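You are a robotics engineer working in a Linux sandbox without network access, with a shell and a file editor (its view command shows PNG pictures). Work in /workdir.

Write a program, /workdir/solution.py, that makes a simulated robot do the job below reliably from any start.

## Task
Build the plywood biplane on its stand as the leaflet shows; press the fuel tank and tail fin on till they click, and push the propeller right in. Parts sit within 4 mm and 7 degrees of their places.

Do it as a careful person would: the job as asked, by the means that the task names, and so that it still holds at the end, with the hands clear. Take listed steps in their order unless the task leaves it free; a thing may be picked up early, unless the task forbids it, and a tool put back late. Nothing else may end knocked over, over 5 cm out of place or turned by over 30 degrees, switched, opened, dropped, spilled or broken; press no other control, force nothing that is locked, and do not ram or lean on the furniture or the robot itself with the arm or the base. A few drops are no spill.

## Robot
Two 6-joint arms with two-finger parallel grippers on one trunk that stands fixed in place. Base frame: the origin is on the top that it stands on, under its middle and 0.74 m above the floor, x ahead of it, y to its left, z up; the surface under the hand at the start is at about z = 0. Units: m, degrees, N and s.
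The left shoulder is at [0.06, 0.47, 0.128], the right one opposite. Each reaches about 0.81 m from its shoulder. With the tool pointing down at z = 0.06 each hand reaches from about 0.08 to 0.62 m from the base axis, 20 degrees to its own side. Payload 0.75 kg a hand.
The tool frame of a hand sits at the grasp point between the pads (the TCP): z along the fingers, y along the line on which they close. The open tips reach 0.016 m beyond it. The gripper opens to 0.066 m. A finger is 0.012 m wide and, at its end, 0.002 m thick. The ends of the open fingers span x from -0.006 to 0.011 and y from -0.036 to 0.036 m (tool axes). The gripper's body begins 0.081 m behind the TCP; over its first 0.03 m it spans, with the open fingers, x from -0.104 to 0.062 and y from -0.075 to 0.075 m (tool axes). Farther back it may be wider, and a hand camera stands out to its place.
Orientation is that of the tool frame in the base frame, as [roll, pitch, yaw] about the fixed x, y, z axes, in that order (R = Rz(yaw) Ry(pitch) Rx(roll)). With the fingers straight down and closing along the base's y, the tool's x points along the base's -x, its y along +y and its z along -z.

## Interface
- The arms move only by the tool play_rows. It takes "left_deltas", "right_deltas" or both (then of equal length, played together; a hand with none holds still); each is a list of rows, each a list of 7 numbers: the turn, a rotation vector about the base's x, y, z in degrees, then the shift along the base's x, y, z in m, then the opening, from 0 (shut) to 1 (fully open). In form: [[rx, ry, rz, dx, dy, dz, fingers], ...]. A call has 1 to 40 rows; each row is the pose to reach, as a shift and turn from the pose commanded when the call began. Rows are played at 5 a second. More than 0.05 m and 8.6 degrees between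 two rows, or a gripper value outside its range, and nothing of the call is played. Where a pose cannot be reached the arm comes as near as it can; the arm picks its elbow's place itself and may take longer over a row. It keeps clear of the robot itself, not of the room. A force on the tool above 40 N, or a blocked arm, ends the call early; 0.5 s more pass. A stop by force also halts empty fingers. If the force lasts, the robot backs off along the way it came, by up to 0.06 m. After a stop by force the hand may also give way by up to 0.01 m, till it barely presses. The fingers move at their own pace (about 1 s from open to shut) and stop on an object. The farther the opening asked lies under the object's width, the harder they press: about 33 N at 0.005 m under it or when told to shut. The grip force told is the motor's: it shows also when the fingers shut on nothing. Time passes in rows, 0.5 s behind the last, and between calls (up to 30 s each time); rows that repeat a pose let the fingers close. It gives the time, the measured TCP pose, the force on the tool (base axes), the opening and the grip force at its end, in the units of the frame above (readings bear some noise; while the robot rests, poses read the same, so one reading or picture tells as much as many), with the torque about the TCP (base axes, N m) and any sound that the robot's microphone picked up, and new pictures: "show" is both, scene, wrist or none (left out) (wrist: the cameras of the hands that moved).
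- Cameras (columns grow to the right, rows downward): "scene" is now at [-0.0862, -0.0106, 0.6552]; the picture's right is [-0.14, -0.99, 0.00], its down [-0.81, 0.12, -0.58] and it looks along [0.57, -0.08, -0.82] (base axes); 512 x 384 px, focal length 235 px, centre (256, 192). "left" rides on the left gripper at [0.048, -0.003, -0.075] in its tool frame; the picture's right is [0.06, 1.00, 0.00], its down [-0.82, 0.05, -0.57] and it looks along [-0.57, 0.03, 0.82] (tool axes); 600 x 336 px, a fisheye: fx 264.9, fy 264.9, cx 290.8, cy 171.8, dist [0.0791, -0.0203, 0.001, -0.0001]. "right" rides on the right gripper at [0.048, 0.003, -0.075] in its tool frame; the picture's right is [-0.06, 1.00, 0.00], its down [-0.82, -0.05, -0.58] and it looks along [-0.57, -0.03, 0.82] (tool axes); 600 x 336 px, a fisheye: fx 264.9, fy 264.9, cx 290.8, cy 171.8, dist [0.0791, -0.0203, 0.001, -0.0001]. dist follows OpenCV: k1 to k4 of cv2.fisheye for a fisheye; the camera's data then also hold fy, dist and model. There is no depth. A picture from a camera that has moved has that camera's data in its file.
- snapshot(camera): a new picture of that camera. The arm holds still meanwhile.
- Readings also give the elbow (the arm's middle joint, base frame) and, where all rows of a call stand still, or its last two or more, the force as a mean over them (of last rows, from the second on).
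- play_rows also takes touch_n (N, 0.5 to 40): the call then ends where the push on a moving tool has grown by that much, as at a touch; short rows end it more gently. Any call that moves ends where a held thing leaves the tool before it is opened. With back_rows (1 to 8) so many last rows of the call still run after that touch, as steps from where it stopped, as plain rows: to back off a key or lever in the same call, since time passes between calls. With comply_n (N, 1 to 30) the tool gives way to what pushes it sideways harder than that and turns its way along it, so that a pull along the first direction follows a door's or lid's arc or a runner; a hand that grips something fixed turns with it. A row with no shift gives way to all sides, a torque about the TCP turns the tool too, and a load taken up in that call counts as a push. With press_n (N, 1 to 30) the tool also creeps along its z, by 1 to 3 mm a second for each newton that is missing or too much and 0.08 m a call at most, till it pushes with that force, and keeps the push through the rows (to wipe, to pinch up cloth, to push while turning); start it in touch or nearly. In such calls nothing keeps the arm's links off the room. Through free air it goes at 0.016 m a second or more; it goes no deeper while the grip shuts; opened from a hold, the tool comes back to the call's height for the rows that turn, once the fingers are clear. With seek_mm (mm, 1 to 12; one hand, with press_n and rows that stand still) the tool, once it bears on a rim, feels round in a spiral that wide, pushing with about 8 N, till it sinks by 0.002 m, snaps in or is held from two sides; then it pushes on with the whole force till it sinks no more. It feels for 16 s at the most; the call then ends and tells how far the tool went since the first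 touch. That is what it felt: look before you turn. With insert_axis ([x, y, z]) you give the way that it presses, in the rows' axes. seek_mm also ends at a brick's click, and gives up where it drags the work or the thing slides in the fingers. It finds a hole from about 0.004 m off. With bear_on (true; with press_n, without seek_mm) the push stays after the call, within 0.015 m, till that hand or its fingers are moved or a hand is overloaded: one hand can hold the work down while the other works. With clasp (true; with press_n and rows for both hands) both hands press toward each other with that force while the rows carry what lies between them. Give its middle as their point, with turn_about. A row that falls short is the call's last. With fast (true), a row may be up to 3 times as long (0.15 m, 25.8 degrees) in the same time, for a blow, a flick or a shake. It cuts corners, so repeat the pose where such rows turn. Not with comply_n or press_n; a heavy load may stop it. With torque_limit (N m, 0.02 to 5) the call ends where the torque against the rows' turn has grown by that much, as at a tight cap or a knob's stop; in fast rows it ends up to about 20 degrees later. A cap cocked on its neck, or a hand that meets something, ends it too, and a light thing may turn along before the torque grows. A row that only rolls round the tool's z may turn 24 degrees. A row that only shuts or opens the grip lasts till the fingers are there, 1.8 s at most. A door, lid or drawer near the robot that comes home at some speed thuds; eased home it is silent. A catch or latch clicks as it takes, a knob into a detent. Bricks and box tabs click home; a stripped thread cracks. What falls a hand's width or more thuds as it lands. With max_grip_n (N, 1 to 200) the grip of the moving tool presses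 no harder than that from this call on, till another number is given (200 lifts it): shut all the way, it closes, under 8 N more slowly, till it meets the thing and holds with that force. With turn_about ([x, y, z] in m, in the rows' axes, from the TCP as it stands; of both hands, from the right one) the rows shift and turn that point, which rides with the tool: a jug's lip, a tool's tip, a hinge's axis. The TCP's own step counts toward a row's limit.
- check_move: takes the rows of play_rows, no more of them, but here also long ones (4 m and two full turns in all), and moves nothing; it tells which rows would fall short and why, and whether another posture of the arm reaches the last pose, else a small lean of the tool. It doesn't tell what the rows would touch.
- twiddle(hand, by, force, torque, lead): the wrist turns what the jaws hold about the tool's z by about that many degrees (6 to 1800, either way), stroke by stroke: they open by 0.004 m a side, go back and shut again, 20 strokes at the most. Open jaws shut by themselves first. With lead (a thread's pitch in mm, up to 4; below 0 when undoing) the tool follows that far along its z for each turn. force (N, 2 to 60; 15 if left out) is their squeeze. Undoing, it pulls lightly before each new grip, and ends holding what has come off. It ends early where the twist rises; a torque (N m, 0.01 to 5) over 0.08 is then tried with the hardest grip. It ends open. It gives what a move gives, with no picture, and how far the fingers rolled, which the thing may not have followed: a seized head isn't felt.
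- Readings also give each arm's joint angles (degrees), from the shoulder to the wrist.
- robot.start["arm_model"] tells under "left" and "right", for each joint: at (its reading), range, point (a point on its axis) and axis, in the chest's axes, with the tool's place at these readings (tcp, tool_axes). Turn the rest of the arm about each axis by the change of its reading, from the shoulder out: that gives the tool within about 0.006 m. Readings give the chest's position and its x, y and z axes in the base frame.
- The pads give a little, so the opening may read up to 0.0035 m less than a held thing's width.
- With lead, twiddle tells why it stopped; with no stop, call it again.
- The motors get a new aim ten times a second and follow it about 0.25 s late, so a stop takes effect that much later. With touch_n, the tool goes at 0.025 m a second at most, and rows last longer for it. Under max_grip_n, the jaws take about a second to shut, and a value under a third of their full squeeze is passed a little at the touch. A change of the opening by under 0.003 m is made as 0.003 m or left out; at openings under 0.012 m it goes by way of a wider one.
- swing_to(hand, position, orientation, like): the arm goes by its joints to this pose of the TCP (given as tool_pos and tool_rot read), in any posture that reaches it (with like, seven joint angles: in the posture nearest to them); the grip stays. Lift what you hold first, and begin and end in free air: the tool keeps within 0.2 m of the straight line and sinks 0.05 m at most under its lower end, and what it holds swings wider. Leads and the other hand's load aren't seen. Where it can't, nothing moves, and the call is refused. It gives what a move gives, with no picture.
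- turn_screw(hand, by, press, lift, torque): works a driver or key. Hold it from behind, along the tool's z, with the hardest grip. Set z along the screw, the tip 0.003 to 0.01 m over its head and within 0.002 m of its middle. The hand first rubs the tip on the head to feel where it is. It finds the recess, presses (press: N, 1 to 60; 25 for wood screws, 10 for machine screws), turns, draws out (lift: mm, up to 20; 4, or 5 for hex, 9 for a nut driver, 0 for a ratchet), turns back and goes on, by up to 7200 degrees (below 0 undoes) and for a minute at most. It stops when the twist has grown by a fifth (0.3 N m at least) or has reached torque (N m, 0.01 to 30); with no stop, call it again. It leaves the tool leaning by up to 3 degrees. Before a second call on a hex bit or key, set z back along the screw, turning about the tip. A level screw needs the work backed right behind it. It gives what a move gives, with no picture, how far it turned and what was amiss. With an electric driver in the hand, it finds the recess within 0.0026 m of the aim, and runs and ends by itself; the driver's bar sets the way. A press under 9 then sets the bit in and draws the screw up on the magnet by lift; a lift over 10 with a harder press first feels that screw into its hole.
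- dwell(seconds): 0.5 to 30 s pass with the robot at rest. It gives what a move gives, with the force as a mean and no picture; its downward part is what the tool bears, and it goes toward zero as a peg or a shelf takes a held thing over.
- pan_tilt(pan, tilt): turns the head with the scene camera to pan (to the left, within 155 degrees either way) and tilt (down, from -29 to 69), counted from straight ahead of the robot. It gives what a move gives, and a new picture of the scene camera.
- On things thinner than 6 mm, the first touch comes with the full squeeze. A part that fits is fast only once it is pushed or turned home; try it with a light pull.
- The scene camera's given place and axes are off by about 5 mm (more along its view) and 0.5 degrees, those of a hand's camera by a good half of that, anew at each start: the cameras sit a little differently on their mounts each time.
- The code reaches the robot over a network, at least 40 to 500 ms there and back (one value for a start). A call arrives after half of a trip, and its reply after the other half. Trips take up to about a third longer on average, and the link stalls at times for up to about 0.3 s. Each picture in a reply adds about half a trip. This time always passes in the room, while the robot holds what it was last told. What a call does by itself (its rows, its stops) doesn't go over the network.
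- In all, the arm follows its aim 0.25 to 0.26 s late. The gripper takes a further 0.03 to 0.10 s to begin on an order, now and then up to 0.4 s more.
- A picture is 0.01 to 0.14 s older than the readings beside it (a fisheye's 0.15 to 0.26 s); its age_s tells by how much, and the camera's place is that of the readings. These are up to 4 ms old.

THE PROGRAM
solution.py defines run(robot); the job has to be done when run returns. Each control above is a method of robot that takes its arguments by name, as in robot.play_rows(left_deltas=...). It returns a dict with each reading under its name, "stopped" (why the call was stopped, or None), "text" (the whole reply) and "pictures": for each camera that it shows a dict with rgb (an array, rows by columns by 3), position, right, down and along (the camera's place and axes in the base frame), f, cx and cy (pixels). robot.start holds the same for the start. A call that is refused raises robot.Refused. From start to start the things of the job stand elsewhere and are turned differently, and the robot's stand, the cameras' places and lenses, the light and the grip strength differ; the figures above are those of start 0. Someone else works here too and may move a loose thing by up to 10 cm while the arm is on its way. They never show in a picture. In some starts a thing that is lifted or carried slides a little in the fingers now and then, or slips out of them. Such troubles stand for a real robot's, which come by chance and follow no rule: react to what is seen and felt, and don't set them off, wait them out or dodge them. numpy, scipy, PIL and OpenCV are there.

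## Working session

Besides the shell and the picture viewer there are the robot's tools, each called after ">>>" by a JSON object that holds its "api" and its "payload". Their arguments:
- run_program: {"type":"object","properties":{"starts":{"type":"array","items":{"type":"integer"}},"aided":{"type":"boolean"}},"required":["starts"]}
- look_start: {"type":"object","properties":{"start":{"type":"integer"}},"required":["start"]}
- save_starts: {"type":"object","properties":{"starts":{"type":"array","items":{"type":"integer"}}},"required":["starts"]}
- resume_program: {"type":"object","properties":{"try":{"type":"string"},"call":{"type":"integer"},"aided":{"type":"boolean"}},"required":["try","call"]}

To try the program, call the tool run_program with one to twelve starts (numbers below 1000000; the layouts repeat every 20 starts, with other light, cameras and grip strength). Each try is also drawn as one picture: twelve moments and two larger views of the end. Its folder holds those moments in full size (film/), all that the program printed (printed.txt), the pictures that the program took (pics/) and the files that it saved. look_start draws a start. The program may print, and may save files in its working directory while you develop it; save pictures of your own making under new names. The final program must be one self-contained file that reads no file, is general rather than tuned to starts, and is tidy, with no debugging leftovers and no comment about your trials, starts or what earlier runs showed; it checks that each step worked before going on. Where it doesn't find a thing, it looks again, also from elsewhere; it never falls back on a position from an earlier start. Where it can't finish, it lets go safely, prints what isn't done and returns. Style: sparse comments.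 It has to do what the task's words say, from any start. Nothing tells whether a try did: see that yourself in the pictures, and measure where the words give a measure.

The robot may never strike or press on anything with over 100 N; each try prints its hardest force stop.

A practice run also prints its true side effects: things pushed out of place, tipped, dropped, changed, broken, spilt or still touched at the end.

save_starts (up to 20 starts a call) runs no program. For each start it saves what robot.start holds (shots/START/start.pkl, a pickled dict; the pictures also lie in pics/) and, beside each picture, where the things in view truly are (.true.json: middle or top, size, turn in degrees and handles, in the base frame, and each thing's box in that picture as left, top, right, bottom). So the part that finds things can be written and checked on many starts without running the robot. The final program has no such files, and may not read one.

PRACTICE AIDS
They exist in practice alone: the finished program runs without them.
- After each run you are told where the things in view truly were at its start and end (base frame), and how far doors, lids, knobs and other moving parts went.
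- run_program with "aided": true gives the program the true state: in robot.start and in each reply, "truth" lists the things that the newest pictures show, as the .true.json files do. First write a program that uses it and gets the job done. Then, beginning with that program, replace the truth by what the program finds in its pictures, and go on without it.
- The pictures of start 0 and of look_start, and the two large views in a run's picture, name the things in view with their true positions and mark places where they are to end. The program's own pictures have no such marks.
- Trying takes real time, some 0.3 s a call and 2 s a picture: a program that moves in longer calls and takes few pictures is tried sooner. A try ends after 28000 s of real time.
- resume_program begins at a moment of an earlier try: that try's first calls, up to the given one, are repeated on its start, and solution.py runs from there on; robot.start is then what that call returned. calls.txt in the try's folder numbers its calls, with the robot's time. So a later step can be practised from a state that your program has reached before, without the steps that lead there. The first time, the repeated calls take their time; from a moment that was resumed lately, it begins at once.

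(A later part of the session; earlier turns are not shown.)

```bash
cd /workdir && cat src/a_kin.py src/b_geo.py src/c_parts.py
```

```text
"""Builds the plywood biplane on its stand.

The edges of known shapes are fitted to the pictures; one filter holds the poses of all things and the
errors of the arms. Grips, hand-overs and paths are planned on that model.
"""
import contextlib
import functools
import itertools

import cv2
import numpy as np
from scipy.spatial import ConvexHull
from scipy.spatial.transform import Rotation

MM, DEG = 1e-3, np.pi / 180
X, Y, Z = np.eye(3)
norm = np.linalg.norm


class Trouble(Exception):
    pass


# ---------------------------------------------------------------- poses and arm kinematics

def rx(a):
    c, s = np.cos(a), np.sin(a)
    return np.array([[1, 0, 0], [0, c, -s], [0, s, c]])


def ry(a):
    c, s = np.cos(a), np.sin(a)
    return np.array([[c, 0, s], [0, 1, 0], [-s, 0, c]])


def rz(a):
    c, s = np.cos(a), np.sin(a)
    return np.array([[c, -s, 0], [s, c, 0], [0, 0, 1]])


def turn(w):
    return Rotation.from_rotvec(w).as_matrix()


def rotvec(R):
    return Rotation.from_matrix(R).as_rotvec()


def skew(v):
    return np.array([[0, -v[2], v[1]], [v[2], 0, -v[0]], [-v[1], v[0], 0]])


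def unit(v):
    return v / (norm(v) + 1e-12)


def pose(R=None, p=(0, 0, 0)):
    T = np.eye(4)
    T[:3, 3] = p
    if R is not None:
        T[:3, :3] = R
    return T


def inv(T):
    return pose(T[:3, :3].T, -T[:3, 3] @ T[:3, :3])


def apply(T, p):
    return p @ T[:3, :3].T + T[:3, 3]


def shifted(T, d):
    return pose(T[:3, :3], T[:3, 3] + d)


def nudged(T, x):
    return pose(turn(x[3:]) @ T[:3, :3], T[:3, 3] + x[:3])


def between(A, B):
    """The shift and turn that lead from A to B."""
    return np.r_[B[:3, 3] - A[:3, 3], rotvec(B[:3, :3] @ A[:3, :3].T)]


def about(p):
    """Takes a small shift and turn about p to the same motion about the origin."""
    A = np.eye(6)
    A[:3, 3:] = skew(p)
    return A


def spread(shift, angle):
    """A covariance from standard deviations in mm and degrees."""
    return np.diag(np.r_[np.ones(3) * shift * MM, np.ones(3) * angle * DEG] ** 2)


SHOULDER = {'left': np.array([.06, .47, .128]), 'right': np.array([.06, -.47, .128])}
UPPER_ARM, FOREARM, WRIST_TO_TCP = np.array([.05955, 0, .3]), .3, .1998
LOWEST, HIGHEST = np.array([-130, -75, 21, -165, 10, -165]) * DEG, np.array([130, 66, 160, 165, 120, 165]) * DEG
DOWN = np.diag([-1., 1, -1])


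def chain(side, q):
    """The tool's pose, and a point on each joint's axis with its direction."""
    s = SHOULDER[side]
    R0 = rz(q[0])
    elbow = s + R0 @ ry(q[1]) @ UPPER_ARM
    R2 = R0 @ ry(q[1] + q[2])
    wrist = elbow + R2[:, 2] * FOREARM
    R4 = R2 @ rz(q[3]) @ ry(q[4])
    T = pose(R4 @ rz(q[5]), wrist + R4[:, 2] * WRIST_TO_TCP)
    return T, np.array([s, s, elbow, wrist, wrist, wrist]), np.array([Z, R0[:, 1], R0[:, 1], R2[:, 2], R4[:, 1], R4[:, 2]])


def fk(side, q):
    return chain(side, q)[0]


def ik(side, T):
    """Joint angles for a pose; beyond its reach the arm is stretched."""
    d = T[:3, 3] - T[:3, 2] * WRIST_TO_TCP - SHOULDER[side]
    upper, offset = norm(UPPER_ARM), np.arctan2(UPPER_ARM[0], UPPER_ARM[2])
    bend = np.arccos(min(max((d @ d - upper ** 2 - FOREARM ** 2) / (2 * upper * FOREARM), -1), 1))
    q0 = np.arctan2(d[1], d[0])
    q1 = np.arctan2(np.hypot(d[0], d[1]), d[2]) - np.arctan2(FOREARM * np.sin(bend), upper + FOREARM * np.cos(bend)) - offset
    M = (rz(q0) @ ry(q1 + bend + offset)).T @ T[:3, :3]
    return np.array([q0, q1, bend + offset, np.arctan2(M[1, 2], M[0, 2]),
                     np.arctan2(np.hypot(M[0, 2], M[1, 2]), M[2, 2]), np.arctan2(M[2, 1], -M[2, 0])])


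def gravity_torques(side, q):
    T, points, axes = chain(side, q)
    masses = [(1, .9, points[1] * .25 + points[2] * .75), (2, .7, points[2] * .4 + points[3] * .6),
              (5, .8, points[3] + T[:3, 2] * .09 - T[:3, 0] * .01)]
    return sum((np.cross(c - points, -9.81 * m * Z) * axes).sum(1) * (np.arange(6) <= j) for j, m, c in masses)
from a_kin import *
# ---------------------------------------------------------------- shapes

# name: colour when lit from above beside the mat's, and the range of its shades
COLOURS = {'mat': ((109, 135, 112), .45, 1.35), 'edge': ((128, 86, 56), .3, 1.6), 'ply': ((208, 182, 138), .33, 1.5),
           'grey': ((165, 157, 150), .5, 1.45), 'green': ((112, 175, 104), .35, 1.4), 'yellow': ((212, 159, 48), .55, 1.5),
           'red': ((159, 53, 42), .4, 1.5), 'white': ((232, 224, 212), .42, 1.5), 'blue': ((74, 118, 172), .25, 1.5),
           'dark': ((66, 61, 58), .15, 1.6), 'brass': ((150, 112, 45), .3, 1.8)}
MATERIALS = list(COLOURS)
MAT, DARK, GREY, WHITE = map(MATERIALS.index, ('mat', 'dark', 'grey', 'white'))


class Prism:
    """An outline with holes (in mm), drawn out along an axis. Quiet ones only hide and block."""

    def __init__(self, axis, lo, hi, rings, cap, side='edge', quiet=False):
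        self.order = {'x': [1, 2, 0], 'y': [0, 2, 1], 'z': [0, 1, 2]}[axis]
        self.back, self.quiet, self.rings = np.argsort(self.order), quiet, []
        for k, ring in enumerate(rings):
            p = np.array(ring, float) * MM
            area = np.sum(p[:, 0] * np.roll(p[:, 1], -1) - p[:, 1] * np.roll(p[:, 0], -1))
            self.rings.append(p if (area > 0) == (k == 0) else p[::-1])
        self.a = np.vstack(self.rings)
        self.e = np.vstack([np.roll(p, -1, 0) - p for p in self.rings])
        self.n = np.c_[self.e[:, ::-1] * [1, -1] / norm(self.e, axis=1)[:, None], np.zeros(len(self.e))]
        self.span = np.array([[*self.a.min(0), lo * MM], [*self.a.max(0), hi * MM]])
        self.box = self.span[:, self.back]
        self.normals = np.vstack([self.n, -Z, Z])[:, self.back]
        self.materials = np.array([MATERIALS.index(m) for m in [side] * len(self.n) + [cap] * 2])

    def inside(self, p):
        y = p[:, 1:2] - self.a[:, 1]
        crossed = (y >= 0) != (y >= self.e[:, 1])
        return (crossed & (p[:, :1] < self.a[:, 0] + y * self.e[:, 0] / (self.e[:, 1] + 1e-15))).sum(1) % 2 == 1

    def hit(self, o, d):
        """Distance and face for rays from o along d."""
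        o, d = o[self.order], d[:, self.order] + 1e-12
        near, far = np.sort((self.span[:, 2:] - o[2]) / d[:, 2], axis=0)
        w = self.a - o[:2]
        facing = d[:, :1] * self.e[:, 1] - d[:, 1:2] * self.e[:, 0] + 1e-18
        t = (w[:, 0] * self.e[:, 1] - w[:, 1] * self.e[:, 0]) / facing
        u = (w[:, 0] * d[:, 1:2] - w[:, 1] * d[:, :1]) / facing
        t[(facing > 0) | (u < 0) | (u > 1) | (t < np.maximum(near, 0)[:, None]) | (t > far[:, None])] = np.inf
        cap = (near > 0) & self.inside(o[:2] + d[:, :2] * near[:, None])
        return np.where(cap, near, t.min(1)), np.where(cap, len(self.n) + (d[:, 2] < 0), t.argmin(1))

    def distance(self, p):
        p = p[:, self.order]
        w = p[:, None, :2] - self.a
        u = np.clip((w * self.e).sum(2) / (self.e ** 2).sum(1), 0, 1)
        flat = np.sqrt(((w - u[..., None] * self.e) ** 2).sum(2).min(1)) * np.where(self.inside(p), -1, 1)
        along = np.maximum(self.span[0, 2] - p[:, 2], p[:, 2] - self.span[1, 2])
        return np.hypot(np.maximum(flat, 0), np.maximum(along, 0)) + np.minimum(np.maximum(flat, along), 0)

    def edges(self):
        """Rows of start, end and the normals of the two faces that meet there."""
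        rows, k, (lo, hi) = [], 0, self.span[:, 2]
        for ring in self.rings:
            n = self.n[k:k + len(ring)]
            k += len(ring)
            for i, (p, q) in enumerate(zip(ring, np.roll(ring, -1, 0))):
                rows += [[[*p, lo], [*q, lo], n[i], -Z], [[*p, hi], [*q, hi], n[i], Z], [[*p, lo], [*p, hi], n[i], n[i - 1]]]
        return np.array(rows)[:, :, self.back]


class Hull:
    """The convex body round some points (in mm)."""

    def __init__(self, points, material, quiet=True):
        self.hull, self.quiet = ConvexHull(np.array(points, float) * MM), quiet
        planes = np.unique(self.hull.equations.round(7), axis=0)
        self.normals, self.offsets = planes[:, :3], planes[:, 3]
        self.materials = np.full(len(planes), MATERIALS.index(material))
        self.box = np.array([self.hull.min_bound, self.hull.max_bound])

    def hit(self, o, d):
        facing = d @ self.normals.T + 1e-15
        t = -(self.normals @ o + self.offsets) / facing
        enter, leave = np.where(facing < 0, t, -np.inf), np.where(facing > 0, t, np.inf).min(1)
        near = enter.max(1)
        return np.where((near > 0) & (near < leave), near, np.inf), enter.argmax(1)

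    def distance(self, p):
        return (p @ self.normals.T + self.offsets).max(1)

    def edges(self):
        h, n = self.hull, self.hull.equations[:, :3]
        return np.array([[*h.points[np.delete(h.simplices[i], k)], n[i], n[j]]
                         for i, row in enumerate(h.neighbors) for k, j in enumerate(row) if i < j and n[i] @ n[j] < .9999])


def along_edges(lines, step):
    length = norm(lines[:, 1] - lines[:, 0], axis=1)
    count = np.maximum(np.round(length / step), 1).astype(int)
    which = np.repeat(np.arange(len(count)), count)
    u = np.concatenate([(np.arange(c) + .5) / c for c in count])[:, None]
    return which, lines[which, 0] * (1 - u) + lines[which, 1] * u, (length / count)[which]


class Shape:
    def __init__(self, *pieces, step=4 * MM):
        self.pieces = pieces
        self.boxes = np.array([p.box for p in pieces])
        self.lo, self.hi = self.boxes[:, 0].min(0), self.boxes[:, 1].max(0)
        self.mid, self.radius = (self.lo + self.hi) / 2, norm(self.hi - self.lo) / 2
        self.materials, self.area = np.unique(np.concatenate([p.materials for p in pieces])), np.prod(np.sort(self.hi - self.lo)[1:])
        lines = np.vstack([p.edges() for p in pieces])
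        self.corners = np.unique(lines[:, :2].reshape(-1, 3), axis=0)
        self.skin = np.vstack([self.corners, along_edges(lines[norm(lines[:, 1] - lines[:, 0], axis=1) > step * 1.2], step)[1]])
        shown = np.concatenate([np.full(len(p.edges()), not p.quiet) for p in pieces])
        self.lines = lines[shown] if shown.any() else lines[:1]
        self.line, self.p, self.gap = along_edges(self.lines, 1.2 * MM)
        a, b, self.n1, self.n2 = self.lines[self.line].transpose(1, 0, 2)
        self.t = (b - a) / norm(b - a, axis=1)[:, None]
        self.crease = (self.n1 * self.n2).sum(1) < .75

    def nearest(self, p, limit):
        """The least distance of the points, if it is under the limit."""
        p = p[((p > self.lo - limit) & (p < self.hi + limit)).all(1)]
        for piece in self.pieces if len(p) else ():
            near = p[((p > piece.box[0] - max(limit, 0)) & (p < piece.box[1] + max(limit, 0))).all(1)]
            if len(near):
                limit = min(limit, piece.distance(near).min())
        return limit


def gap(first, second, limit):
    """The least distance between two lists of (shape, pose), if it is under the limit."""
    for a, A in first:
        centre = apply(A, a.mid)
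        for b, B in second:
            local = (centre - B[:3, 3]) @ B[:3, :3]
            if norm(np.maximum(np.maximum(b.lo - local, local - b.hi), 0)) < a.radius + limit:
                M = inv(B) @ A
                limit = a.nearest(apply(inv(M), b.skin), b.nearest(apply(M, a.skin), limit))
    return limit


def cast(bodies, o, d, floor=True):
    """First hits of rays on (shape, pose) pairs or the table: distance, body, face, material, normal."""
    t = np.where((d[:, 2] < -1e-3) & floor, -o[2] / np.minimum(d[:, 2], -1e-3), 9.)
    body, face, material = np.full(len(d), -1), np.zeros(len(d), int), np.full(len(d), MAT)
    normal = np.tile(Z, (len(d), 1))
    for i, (shape, T) in enumerate(bodies):
        c = apply(T, shape.mid) - o
        some = np.flatnonzero(c @ c - np.maximum(d @ c, 0) ** 2 < shape.radius ** 2)
        if not len(some):
            continue
        start, way = (o - T[:3, 3]) @ T[:3, :3], d[some] @ T[:3, :3]
        over = np.ascontiguousarray(1 / (way.T + 1e-12))
        for j, piece in enumerate(shape.pieces):
            t0, t1 = (piece.box - start)[..., None] * over
            k = np.flatnonzero(np.maximum(np.minimum(t0, t1).max(0), 0) < np.minimum(np.maximum(t0, t1).min(0), t[some]) + 1e-9)
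            if len(k):
                far, f = piece.hit(start, way[k])
                first = far < t[some[k]]
                k, f = some[k[first]], f[first]
                t[k], body[k], face[k] = far[first], i, (i + 1) * 10000 + j * 100 + f
                material[k], normal[k] = piece.materials[f], piece.normals[f] @ T[:3, :3].T
    return t, body, face, material, normal
from b_geo import *
# ---------------------------------------------------------------- the kit (mm; x along the span, y to the tail, z up)

def rect(w, h, x=0, y=0):
    return [(x - w / 2, y - h / 2), (x + w / 2, y - h / 2), (x + w / 2, y + h / 2), (x - w / 2, y + h / 2)]


def rounded(w, h, r, y=0, steps=3):
    return [(sx * (w / 2 - r) + r * np.cos(a), y + sy * (h / 2 - r) + r * np.sin(a))
            for k, (sx, sy) in enumerate([(1, 1), (-1, 1), (-1, -1), (1, -1)]) for a in (k + np.arange(steps + 1) / steps) * np.pi / 2]


def disc(r, steps, y):
    return [(r * np.cos(a), y + r * np.sin(a)) for a in np.arange(steps) * 2 * np.pi / steps]


def mirrored(half):
    return half + [(-x, y) for x, y in half[::-1] if x]


def tab(a, b, top):
    return [(a, top - 1.25), (a + 1.25, top), (b - 1.25, top), (b, top - 1.25)]


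def block(x, y, z, material='dark'):
    return Hull([(a, b, c) for a in x for b in y for c in z], material)


def wing(span, chord, corner, colour):
    slots = [rect(SLOT, 20), rect(SLOT, 26, 78), rect(SLOT, 26, -78)]
    return Shape(Prism('z', 0, 6, [rounded(span, chord, corner), *slots], colour))


def finger(sign):
    blade = [(x, sign * y, z) for x, y, z in [(-.9, 0, 16), (8.9, 0, 16), (8.9, 2, 16), (-.9, 2, 16),
                                              (-19.6, 5.2, -37), (20.8, 5.2, -37), (20.8, 20.4, -37), (-19.6, 20.4, -37)]]
    knuckle = [(x, sign * y, z) for x, z in [(-19, -37), (22, -37), (29, -43), (30, -52), (25, -60), (22, -82), (-22, -82), (-26, -58)] for y in (5.5, 24)]
    shape = Shape(Hull(blade, 'dark', quiet=False), Hull(knuckle, 'dark'))
    shape.crease[:] = False
    return shape


SLOT = 6.3
BLADE = [(0, 0), (5, 1.35), (8.3, 4), (22, 2), (38, 5), (42, 10), (38, 15), (22, 18), (8.3, 16), (5, 18.65), (0, 20)]
SHAPES = {
    'stand': Shape(Prism('z', 1.8, 20, [rounded(124, 184, 14), rect(24.2, SLOT, 0, -26)], 'green'),
                   Prism('x', -6, 6, [[(60, 20), (82, 20), (77, 82), (65, 82)]], 'green')),
    'wing board': Shape(Prism('z', 0, 16, [rounded(260, 200, 6)], 'grey')),
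    'fuselage board': Shape(Prism('z', 0, 16, [rounded(250, 190, 6), rect(24, 6, -66, -48), rect(6, 26, 16.5, -46), rect(6, 26, 54.5, -46)], 'grey'),
                            Prism('x', 76, 90, [[(-40, 16), (-20, 16), (-20, 50), (-26, 50), (-26, 40), (-34, 40), (-34, 50), (-40, 50)]], 'ply', quiet=True),
                            block((93, 105), (-36, -24), (16, 33), 'ply'), block((-54, -34), (49, 55), (16, 29), 'ply'),
                            block((45, 61), (44, 60), (16, 33), 'ply')),
    'leaflet': Shape(Prism('x', -210, 210, [[(-96, 0), (96, 0), (70, 265), (60, 265)]], 'white', 'white'), step=15 * MM),
    'undercarriage': Shape(
        Prism('y', -3, 3, [mirrored([(12, 0), (12, 12), (17, 12), (17, 23), (38, 23), (38, 33), (13.4, 46)]), [(-15.4, 31), (15.4, 31), (0, 40.3)]], 'ply'),
        Prism('z', 46, 52, [rounded(30, 36, 3.2, steps=2)], 'ply'),
        Prism('x', -3, 3, [[(-10, 52), *tab(-10, 10, 71), (10, 52)]], 'ply'),
        *[Prism('x', x, x + 6, [disc(15, 20, 28)], 'dark', 'dark') for x in (38, -44)],
        *[Prism('x', x, x + 2, [disc(5, 8, 28)], 'red', quiet=True) for x in (44, -46)]),
    'lower wing': wing(204, 42, 17, 'yellow'),
    'upper wing': wing(240, 48, 20.5, 'red'),
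    'fuselage': Shape(
        Prism('x', -9.25, 9.25, [[(-83.5, 28.7), (-72.8, 34.7), (-2.9, 34.7), (1.1, 25.7), (17.1, 25.7), (21.1, 32.7), (49.2, 25.7), (83.2, 25.7),
                                  (83.2, 16), (58, 16), (1.5, 0), (-61.5, 0), (-74.8, 2), (-83.5, 9.8)]], 'red'),
        Prism('x', -3, 3, [[(-50.5, 34.7), (-45, 51.9), (-38.9, 51.9), *tab(-38.9, -18.9, 70), (-18.9, 51.9), (-12.8, 51.9), (-7.2, 34.7)]], 'ply'),
        Prism('x', -3, 3, [[(60.1, 25.7), *tab(60.1, 76.1, 43.7), (76.1, 25.7)]], 'ply')),
    'strut': Shape(Prism('x', -3, 3, [mirrored([(11.8, 0), (13, 1.2), (13, 6), (18, 6), (18, 16.5), (6, 32), (18, 47.5), (18, 58), (13, 58), (13, 62.8), (11.8, 64)]),
                                      [(-10, 51.8), (10, 51.8), (0, 37)], [(-10, 12.2), (10, 12.2), (0, 27)]], 'ply')),
    'tailplane': Shape(Prism('z', 0, 6, [mirrored([(9.2, -17), (40, -1), (44, 7), (40, 17)]), rect(SLOT, 16)], 'yellow')),
    'tank': Shape(Prism('z', 0, 12.8, [rounded(20, 36, 6.5), rect(SLOT, 20)], 'blue', 'blue')),
    'fin': Shape(Prism('z', 0, 12.9, [rounded(16, 28, 3, -1.2, 2), rect(SLOT, 16, 0, -1.2)], 'white', 'white'),
                 Prism('x', -3, 3, [[(-13.9, 12.9), (1.9, 41), (10.9, 42.8), (15.8, 35.8), (12.7, 12.9)]], 'white', 'white')),
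    'propeller': Shape(Prism('y', -11.5, -5.5, [mirrored(BLADE)], 'edge'), Prism('y', -5.5, 17, [disc(2.8, 12, 10)], 'brass', 'brass'),
                       Hull([(x, y, z) for r, y in ((8, -11.5), (7, -14), (3, -17.5)) for x, z in disc(r, 10, 10)], 'red')),
}
FINGERS, PAD = (finger(1), finger(-1)), np.array([4, 0, 12]) * MM
PALM = Shape(block((-26, 26), (-76, 76), (-112, -81)), block((-30, 30), (-30, 30), (-200, -112)),
             block((-105, -26), (-26, 26), (-135, -72)), block((26, 63), (-14, 14), (-95, -76)), step=8 * MM)
```

```bash
cd /workdir && cat src/d_world.py src/e_arm.py
```

```text
from c_parts import *
# ---------------------------------------------------------------- pictures

def tones(rgb):
    v = np.log(rgb + 8.)
    return np.stack([v[..., 0] - v[..., 1], v[..., 2] - v[..., 1], v.mean(-1)], -1)


LEVELS = tones(np.stack(np.meshgrid(*[((np.arange(40) + .5) / 2.5) ** 2] * 3, indexing='ij'), -1).reshape(-1, 3)).astype(np.float32)


def colour_table(mat):
    """How unlike each colour is to each material, in a light that gives the mat this colour."""
    table = []
    for colour, darkest, brightest in COLOURS.values():
        shades = np.outer(np.geomspace(darkest, brightest, 9), np.array(colour) * mat / COLOURS['mat'][0])
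        glare = np.maximum(shades.max(1, keepdims=True) - 230, 0) * .45 + shades.mean(1, keepdims=True) * .1
        cost = np.inf
        for t in tones(np.minimum(np.vstack([shades, shades + glare]), 255)).astype(np.float32):
            chroma = .045 + .085 * np.hypot(t[0], t[1]) + 2 * np.exp(-t[2])
            bleached = 7 * max(1 - abs(t[0] / tones(mat)[0]) / .7, 0) * (not table)
            cost = np.minimum(cost, (LEVELS - t) ** 2 @ np.float32([chroma ** -2, chroma ** -2, .16 ** -2]) + bleached)
        table.append(cost / 2)
    return np.array(table).T


class Picture:
    def __init__(self, data, camera):
        self.camera, self.lens = camera, data.get('dist')
        self.f, self.c = data['f'], np.array([data['cx'], data['cy']]) - .5
        self.image = cv2.GaussianBlur(np.asarray(data['rgb'], np.float32), (0, 0), .7)
        self.size = np.array(self.image.shape[1::-1])
        some = self.image[::3, ::3].reshape(-1, 3)
        tone, centre = tones(some), tones(camera.mat)
        for width in (.15, .09, .07):
            mat = (norm(tone[:, :2] - centre[:2], axis=1) < width) & (tone[:, 0] < -.08) & (tone[:, 2] > 4)
            centre = np.median(tone[mat], 0) if mat.any() else centre
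        # A small patch of mat may lie in shadow, and says little about the light.
        trust, mat = min(4 * mat.mean(), 1), np.percentile(some[mat], 60, axis=0) if mat.sum() > 800 else camera.mat
        camera.level = camera.level or mat[1]
        mat = mat * (camera.level / mat[1]) ** (1 - trust)
        if camera.table is None or abs(np.log(mat / camera.mat)).max() > .12:
            camera.mat, camera.table = mat, colour_table(mat)
        self.table = camera.table

    def bend(self, a):
        return a * np.polyval([*self.lens[::-1], 1], a * a)

    def project(self, p):
        if self.lens is None:
            return p[..., :2] / np.maximum(p[..., 2:], 1e-3) * self.f + self.c
        r = np.hypot(p[..., 0], p[..., 1]) + 1e-12
        return p[..., :2] * (self.f * self.bend(np.minimum(np.arctan2(r, p[..., 2]), 1.7)) / r)[..., None] + self.c

    def rays(self, uv):
        v = (uv - self.c) / self.f
        r, angles = norm(v, axis=-1) + 1e-12, np.linspace(0, 1.7, 400)
        a = np.arctan(r) if self.lens is None else np.interp(r, self.bend(angles), angles)
        return np.concatenate([v * (np.sin(a) / r)[..., None], np.cos(a)[..., None]], -1)

    def within(self, uv, rim=4):
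        inside = ((uv > rim) & (uv < self.size - 1 - rim)).all(-1)
        return inside if self.lens is None else inside & (norm(uv - self.c, axis=-1) < 285)

    def sample(self, uv):
        flat = uv.reshape(len(uv), -1, 2).astype(np.float32)
        return cv2.remap(self.image, flat[..., 0], flat[..., 1], cv2.INTER_LINEAR, borderMode=cv2.BORDER_REPLICATE).reshape(*uv.shape[:-1], 3)

    @staticmethod
    def index(rgb):
        return (np.sqrt(rgb) * 2.5).astype(int) @ [1600, 40, 1]


class Outline:
    """Points on the edges of a thing that the camera should see, and the edges that the picture has near them."""

    def __init__(self, picture, view, own, others, centre, spacing=4.):
        bodies, eye, rows = own + others, view[:3, 3], []
        for i, (s, T) in enumerate(own):
            v = (eye - T[:3, 3]) @ T[:3, :3] - s.p
            first, second = (v * s.n1).sum(1) > 0, (v * s.n2).sum(1) > 0
            k = np.flatnonzero((first != second) | (first & s.crease))
            M = inv(view) @ T
            p = apply(M, s.p[k])
            uv, depth = picture.project(p), norm(p, axis=1)
            t = (picture.project(p + 1e-4 * s.t[k] @ M[:3, :3].T) - uv) * 1e4
            scale = norm(t, axis=1) + 1e-9
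            run = np.floor(np.cumsum(scale * s.gap[k]) / spacing)
            m = picture.within(uv) & (p[:, 2] > .005) & (np.diff(run, prepend=0) > 0) & (scale * depth > .25 * picture.f)
            rows.append((p[m], uv[m], (t / scale[:, None])[m], depth[m], s.line[k[m]] + 1000 * i))
        p, uv, t, depth, line = (np.concatenate(c) for c in zip(*rows))
        n = t[:, ::-1] * [1, -1]
        probes = picture.rays(uv[:, None] + n[:, None] * np.array([-2.6, -.15, .15, 2.6])[:, None]).reshape(-1, 3)
        far, body, face, material, normal = (a.reshape(len(p), 4, *a.shape[1:]) for a in cast(bodies, eye, probes @ view[:3, :3].T))
        mine = (body >= 0) & (body < len(own))

        def alike(a, b):
            return (material[:, a] == material[:, b]) & ((normal[:, a] * normal[:, b]).sum(1) > .75)

        m = (far[:, 1:3].min(1) > depth - .8 * MM) & mine[:, 1:3].any(1) & ~alike(1, 2) & ~alike(0, 3)
        m &= ~((material == DARK) & ~mine & (far < depth[:, None])).any(1)
        self.picture, self.count = picture, m.sum()
        self.uv, self.n, self.t, self.depth, self.line = uv[m], n[m], t[m], depth[m], line[m]
        self.material, self.up, self.mine = material[m][:, ::3], normal[m][:, ::3, 2], mine[m][:, ::3]
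        self.clean = (alike(0, 1) & alike(2, 3))[m]
        self.plain = (self.material[:, 0] != self.material[:, 1]) | (abs(self.up[:, 0] - self.up[:, 1]) > .5)
        slope = np.stack([((picture.project(p[m] + 1e-5 * a) - self.uv) * self.n).sum(1) * 1e5 for a in view[:3, :3]], 1)
        self.slope = np.c_[slope, np.cross(apply(view, p[m]) - centre, slope)]

    def search(self, reach):
        s = np.arange(-reach - 2.5, reach + 2.6, .5)
        uv = self.uv[:, None, None] + self.n[:, None, None] * s[:, None, None] + self.t[:, None, None] * np.array([-1.2, 0, 1.2])[:, None]
        rgb = self.picture.sample(uv).mean(2)
        step = rgb[:, 6:-2] - rgb[:, 2:-6]
        size = norm(step, axis=2)
        contrast = size / np.sqrt(rgb[:, 4:-4].mean(2) + 20)
        index, floor = Picture.index(rgb), np.where(self.mine, .1, .4)
        worth = contrast ** 2 / (contrast ** 2 + 1.)
        for side, cut in enumerate((slice(0, -8), slice(8, None))):
            unlike = self.picture.table[index[:, cut], self.material[:, side, None]]
            worth = worth * (floor[:, side, None] + (1 - floor[:, side, None]) / (1 + (unlike / 4) ** 2))
        light = np.log(np.array([np.mean(c[0]) for c in COLOURS.values()])[self.material] * (.55 + .45 * np.maximum(self.up, 0))) @ [-1, 1]
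        worth = np.where(step.sum(2) * light[:, None] < -.4 * abs(step.sum(2)), worth * .3, worth)
        a, b, c = size[:, :-2], size[:, 1:-1], size[:, 2:]
        worth = np.where((b >= a) & (b > c), worth[:, 1:-1], 0)
        place = s[5:-5] + .25 * np.clip((a - c) / np.minimum(a - 2 * b + c, -1e-6), -1, 1)
        best = np.argsort(-worth, axis=1)[:, :2 + int(reach / 6)]
        self.worth, self.place = np.take_along_axis(worth, best, 1), np.take_along_axis(place, best, 1)
        crowd = np.bincount(self.line)[self.line]
        self.weight = np.where(self.clean, 1, .2) / (.3 ** 2 + crowd * (.15 ** 2 + (.07 * MM * self.picture.f / self.depth) ** 2))
        self.vote = np.where(self.clean, 1, .4) * np.where(self.plain, 1, .3)

    def pull(self, motions, radius):
        """For each trial motion and point: how well it finds an edge, and where."""
        w = self.worth * np.exp(-.5 * ((self.place - (motions @ self.slope.T)[..., None]) / radius) ** 2)
        return w.sum(-1), (w * self.place).sum(-1) / (w.sum(-1) + 1e-9)

    def equations(self, motions, radius):
        found, place = self.pull(motions, radius)
        w = found / (found + .15) * (self.weight if radius < 1.5 else self.vote * min(1, 60 / self.count) / radius ** 2)
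        weighted = w[:, None] * self.slope.T
        return weighted @ self.slope, (weighted @ place[..., None])[..., 0]

    def support(self, motions, radius=1.):
        found = self.pull(motions, radius)[0]
        return np.minimum(found / .5, 1) @ self.vote / self.vote.sum()


class Fit:
    """The pose near the expected one at which a thing's edges lie best on the picture's."""

    def __init__(self, picture, own, others, centre, cov):
        view, stiff = picture.camera.pose(), np.linalg.inv(cov)
        noise = np.random.default_rng(0).normal(size=(150, 6)) @ np.linalg.cholesky(cov).T
        self.motion, self.support, self.score, self.count, self.information = np.zeros(6), 0, 0, 0, np.zeros((6, 6))
        for narrowing in (1, .3, .08, .02):
            M = nudged(pose(p=centre), self.motion) @ pose(p=-centre)
            edges = Outline(picture, view, [(s, M @ T) for s, T in own], others, centre + self.motion[:3])
            if edges.count < 12:
                self.support = self.score = self.count = 0
                return
            sigma = narrowing * np.sqrt(((edges.slope @ cov) * edges.slope).sum(1).mean())
            edges.search(np.clip(round(3 * sigma), 3, 45))
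            trials = np.vstack([np.zeros(6), noise[:int(min(150, 6 * sigma ** 2))] * narrowing * 1.2])
            for radius in [*np.geomspace(max(sigma / 2.5, 1.6), 1.6, 2 + int(min(sigma / 2, 4))), 1.1, .9]:
                H, b = edges.equations(trials, radius)
                trials = np.linalg.solve(H + stiff, (b - stiff @ self.motion)[..., None])[..., 0]
                total = trials + self.motion
                score = edges.support(trials, radius) - .15 / min(edges.count, 60) * ((total @ stiff) * total).sum(1)
                keep = np.argsort(-score)[:max(4, len(trials) // 2)]
                trials, H, score = trials[keep], H[keep], score[keep]
            self.motion, self.information, self.count = self.motion + trials[0], H[0], edges.count
            self.support, self.score = edges.support(trials[:1])[0], score[0]
            if abs(edges.slope @ trials[0]).max() < 2.5:
                return


# ---------------------------------------------------------------- what is known of the room

class Thing:
    """Something with an uncertain pose on its parent."""

    def __init__(self, world, name, T, cov, parent=None):
        self.world, self.name, self.T, self.parent = world, name, T, parent
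        self.shape, self.at = SHAPES.get(name), world.add(self, cov)
        self.fit, self.seen, self.found = None, False, True

    def pose(self):
        return self.T if self.parent is None else self.parent.pose() @ self.T

    def centre(self):
        return apply(self.pose(), self.shape.mid)

    def bodies(self):
        return [(self.shape, self.pose())] if self.shape and self.known() else []

    def known(self):
        return self.found and (self.parent is None or self.parent.known())

    def on(self, other):
        return self.parent is not None and (self.parent is other or self.parent.on(other))

    def marks(self, camera):
        """The bodies whose edges this camera is to follow."""
        return self.bodies() if self.name != 'leaflet' else []

    def frame(self):
        return about(self.pose()[:3, 3]) @ np.kron(np.eye(2), np.eye(3) if self.parent is None else self.parent.pose()[:3, :3])

    def jacobian(self):
        J = np.zeros((6, len(self.world.cov))) if self.parent is None else self.parent.jacobian()
        J[:, self.at] += self.frame()
        return J

    def correct(self, x):
        self.T = nudged(self.T, x)

    def loosen(self, cov, frame=None):
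        """Adds uncertainty that is given in the axes of a frame and about its origin."""
        frame = self.pose() if frame is None else frame
        A = np.linalg.solve(self.frame(), about(frame[:3, 3]) @ np.kron(np.eye(2), frame[:3, :3]))
        self.world.cov[self.at, self.at] += A @ cov @ A.T

    def doubt(self):
        """How it may have moved unnoticed: a covariance and its frame."""
        if self.parent is None:
            loose = self.shape.radius < .1 or self.name.endswith('wing')
            return spread(np.array([3, 3, 1 if loose else .01]), np.array([2, 2, 4] if loose else [.02, .02, 1.5])), pose(p=self.pose()[:3, 3])
        if self.parent.shape is None:
            return spread(np.array([1.5, .5, 1.5]), np.array([1.5, 4, 1.5])), self.parent.pose() @ pose(p=PAD)
        return spread(1.5, 2), self.pose()

    def reset(self, T, cov, parent=None):
        self.T, self.parent, P = T, parent, self.world.cov
        P[self.at], P[:, self.at] = 0, 0
        P[self.at, self.at] = cov

    def relax(self, T, cov, keep):
        """Forgets part of what is known of how it lies within its play round T."""
        self.T, P = nudged(T, keep * between(T, self.T)), self.world.cov
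        P[self.at] *= keep
        P[:, self.at] *= keep
        P[self.at, self.at] += (1 - keep ** 2) * cov

    def attach(self, parent, relabel=np.eye(4)):
        T, J, F = self.pose() @ relabel, self.jacobian(), np.eye(len(self.world.cov))
        self.T, self.parent = T if parent is None else inv(parent.pose()) @ T, parent
        F[self.at] = np.linalg.solve(self.frame(), J if parent is None else J - parent.jacobian())
        self.world.cov = F @ self.world.cov @ F.T


class Camera(Thing):
    mat, table, level = np.array(COLOURS['mat'][0], float), None, None

    @staticmethod
    def stated(data):
        U, _, V = np.linalg.svd(np.array([data['right'], data['down'], data['along']], float).T)
        return pose(U @ V, data['position'])


class World:
    def __init__(self):
        self.things, self.cov, self.mat = [], np.zeros((0, 0)), np.array([[-.02, -.62], [.67, .56]])

    def add(self, thing, cov):
        n = len(self.cov)
        self.cov = np.pad(self.cov, (0, len(cov)))
        self.cov[n:, n:] = cov
        self.things.append(thing)
        return slice(n, n + len(cov))

    def bodies(self, *without):
        return [b for t in self.things if t not in without for b in t.bodies()]

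    def correct(self, x):
        for thing in self.things:
            thing.correct(x[thing.at])

    def relation(self, thing, other, point):
        """How the errors move one thing against another, about a point."""
        return about(-point) @ (thing.jacobian() - other.jacobian())

    def constrain(self, G, error, cov):
        gain = self.cov @ G.T @ np.linalg.inv(G @ self.cov @ G.T + cov)
        self.correct(gain @ error)
        self.cov = self.cov - gain @ G @ self.cov

    def observe(self, picture, focus=()):
        """Fits the things in view one by one, the surest first, and then all together."""
        camera, queue, seen = picture.camera, [], []
        for thing in self.things:
            thing.fit, thing.seen = None, False
            own = thing.marks(camera)
            if own:
                p = np.vstack([apply(inv(camera.pose()) @ T, s.skin[::3]) for s, T in own])
                uv = picture.project(p)
                uv = uv[picture.within(uv, -15) & (p[:, 2] > 0)]
                extent = np.ptp(uv, axis=0).mean() if len(uv) > 4 else 0
                if extent > (8 if thing in focus else 28):
                    queue.append((thing is not camera.parent, thing in focus and thing.shape.radius < .08, -extent, len(queue), thing))
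        before, moved = self.cov.copy(), np.zeros(len(self.cov))

        def parts(thing):
            own = thing.marks(camera)
            centre = np.mean([apply(T, s.mid) for s, T in own], 0)
            return own, self.bodies(thing), centre, self.relation(thing, camera, centre)

        for *_, thing in sorted(queue):
            own, others, centre, G = parts(thing)
            S = G @ self.cov @ G.T + spread(.03, .02)
            fit = Fit(picture, own, others, centre, S)
            for scale, enough in ((1, .93), (9, .65)) if thing in focus else ():
                if fit.support > enough:
                    break
                calm, (cov, frame) = self.cov.copy(), thing.doubt()
                thing.loosen(cov * scale, frame)
                wider = G @ self.cov @ G.T + spread(.03, .02)
                second = Fit(picture, own, others, centre, wider)
                if second.score > max(fit.score + .05, .5) and second.count > .6 * fit.count:
                    fit, S, before = second, wider, before + self.cov - calm
                else:
                    self.cov = calm
            thing.fit, thing.seen = fit, fit.support > (.45 if thing in focus else .55)
            if thing.seen:
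                gain = self.cov @ G.T @ np.linalg.inv(S)
                self.correct(gain @ fit.motion)
                moved += gain @ fit.motion
                self.cov = self.cov - gain @ (S - np.linalg.inv(np.linalg.inv(S) + fit.information / 3)) @ gain.T
                seen.append(thing)
        rows = []
        for thing in seen:
            own, others, centre, G = parts(thing)
            edges = Outline(picture, camera.pose(), own, others, centre, 3.)
            if edges.count > 10:
                edges.search(3)
                rows.append((edges, G))
        x, gain = np.zeros(len(before)), np.eye(len(before))
        for radius in (1.2, 1., .8, .8):
            H, b = np.zeros_like(before), np.zeros_like(x)
            for edges, G in rows:
                Hk, bk = edges.equations((G @ x)[None], radius)
                H, b = H + G.T @ Hk[0] @ G, b + G.T @ bk[0]
            gain = np.linalg.inv(np.eye(len(x)) + before @ H)
            x = gain @ (before @ b - moved)
        self.correct(x)
        self.cov = (gain @ before + before @ gain.T) / 2
from d_world import *
# ---------------------------------------------------------------- arms

OFFSET = np.array([.8, .5, .5, 1.2, 1., 4.]) * DEG
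YIELD = np.array([.001, .06, .08, .4, .4, .001]) * DEG
PLAY = np.array([.08, .07, .1, .2, .2, .3]) * DEG


class Arm(Thing):
    """An arm, with what its joints are off by: always, under their load, and just now."""

    def __init__(self, world, side, reply):
        self.side, self.error, self.q, self.held, self.grip, self.looks = side, np.zeros(18), None, None, None, 0
        super().__init__(world, side, None, np.diag(np.r_[OFFSET, YIELD, PLAY] ** 2))
        self.read(reply)
        self.camera = Camera(world, 'camera', inv(self.tool) @ Camera.stated(reply['pictures'][side]), spread(2.5, .35), self)

    def read(self, reply):
        self.tool = pose(Rotation.from_euler('xyz', reply[self.side + '_tool_rot'], degrees=True).as_matrix(), reply[self.side + '_tool_pos'])
        self.width, self.joints = reply[self.side + '_width'], list(reply[self.side + '_joint angles'])
        q, P = ik(self.side, self.tool), self.world.cov
        if self.q is not None:
            keep, k = np.exp(-abs(q - self.q) / (4 * DEG) - norm(q - self.q) / (30 * DEG)), np.arange(12, 18) + self.at.start
            self.error[12:] *= keep
            P[k] *= keep[:, None]
            P[:, k] *= keep
            P[k, k] += (1 - keep ** 2) * PLAY ** 2
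        self.q, self.load = q, gravity_torques(self.side, q)
        self.correct(0)

    def correct(self, x):
        self.error += x
        self.bias = self.error[:6] + self.error[6:12] * self.load + self.error[12:]
        self.T, self.points, self.axes = chain(self.side, self.q + self.bias)

    def jacobian(self):
        J, joints = np.zeros((6, len(self.world.cov))), np.c_[np.cross(self.points, self.axes), self.axes].T
        J[:, self.at] = np.c_[joints, joints * self.load, joints]
        return J

    def bodies(self):
        return hand(self.T, self.width)

    def empty(self):
        return self.held is None or self.width < self.grip.width - 4.5 * MM

    def marks(self, camera):
        return self.bodies()[:2] if camera is self.camera and self.looks < 3 and self.width > .06 else []


def hand(T, width):
    return [(FINGERS[0], shifted(T, T[:3, 1] * width / 2)), (FINGERS[1], shifted(T, -T[:3, 1] * width / 2)), (PALM, T)]
```

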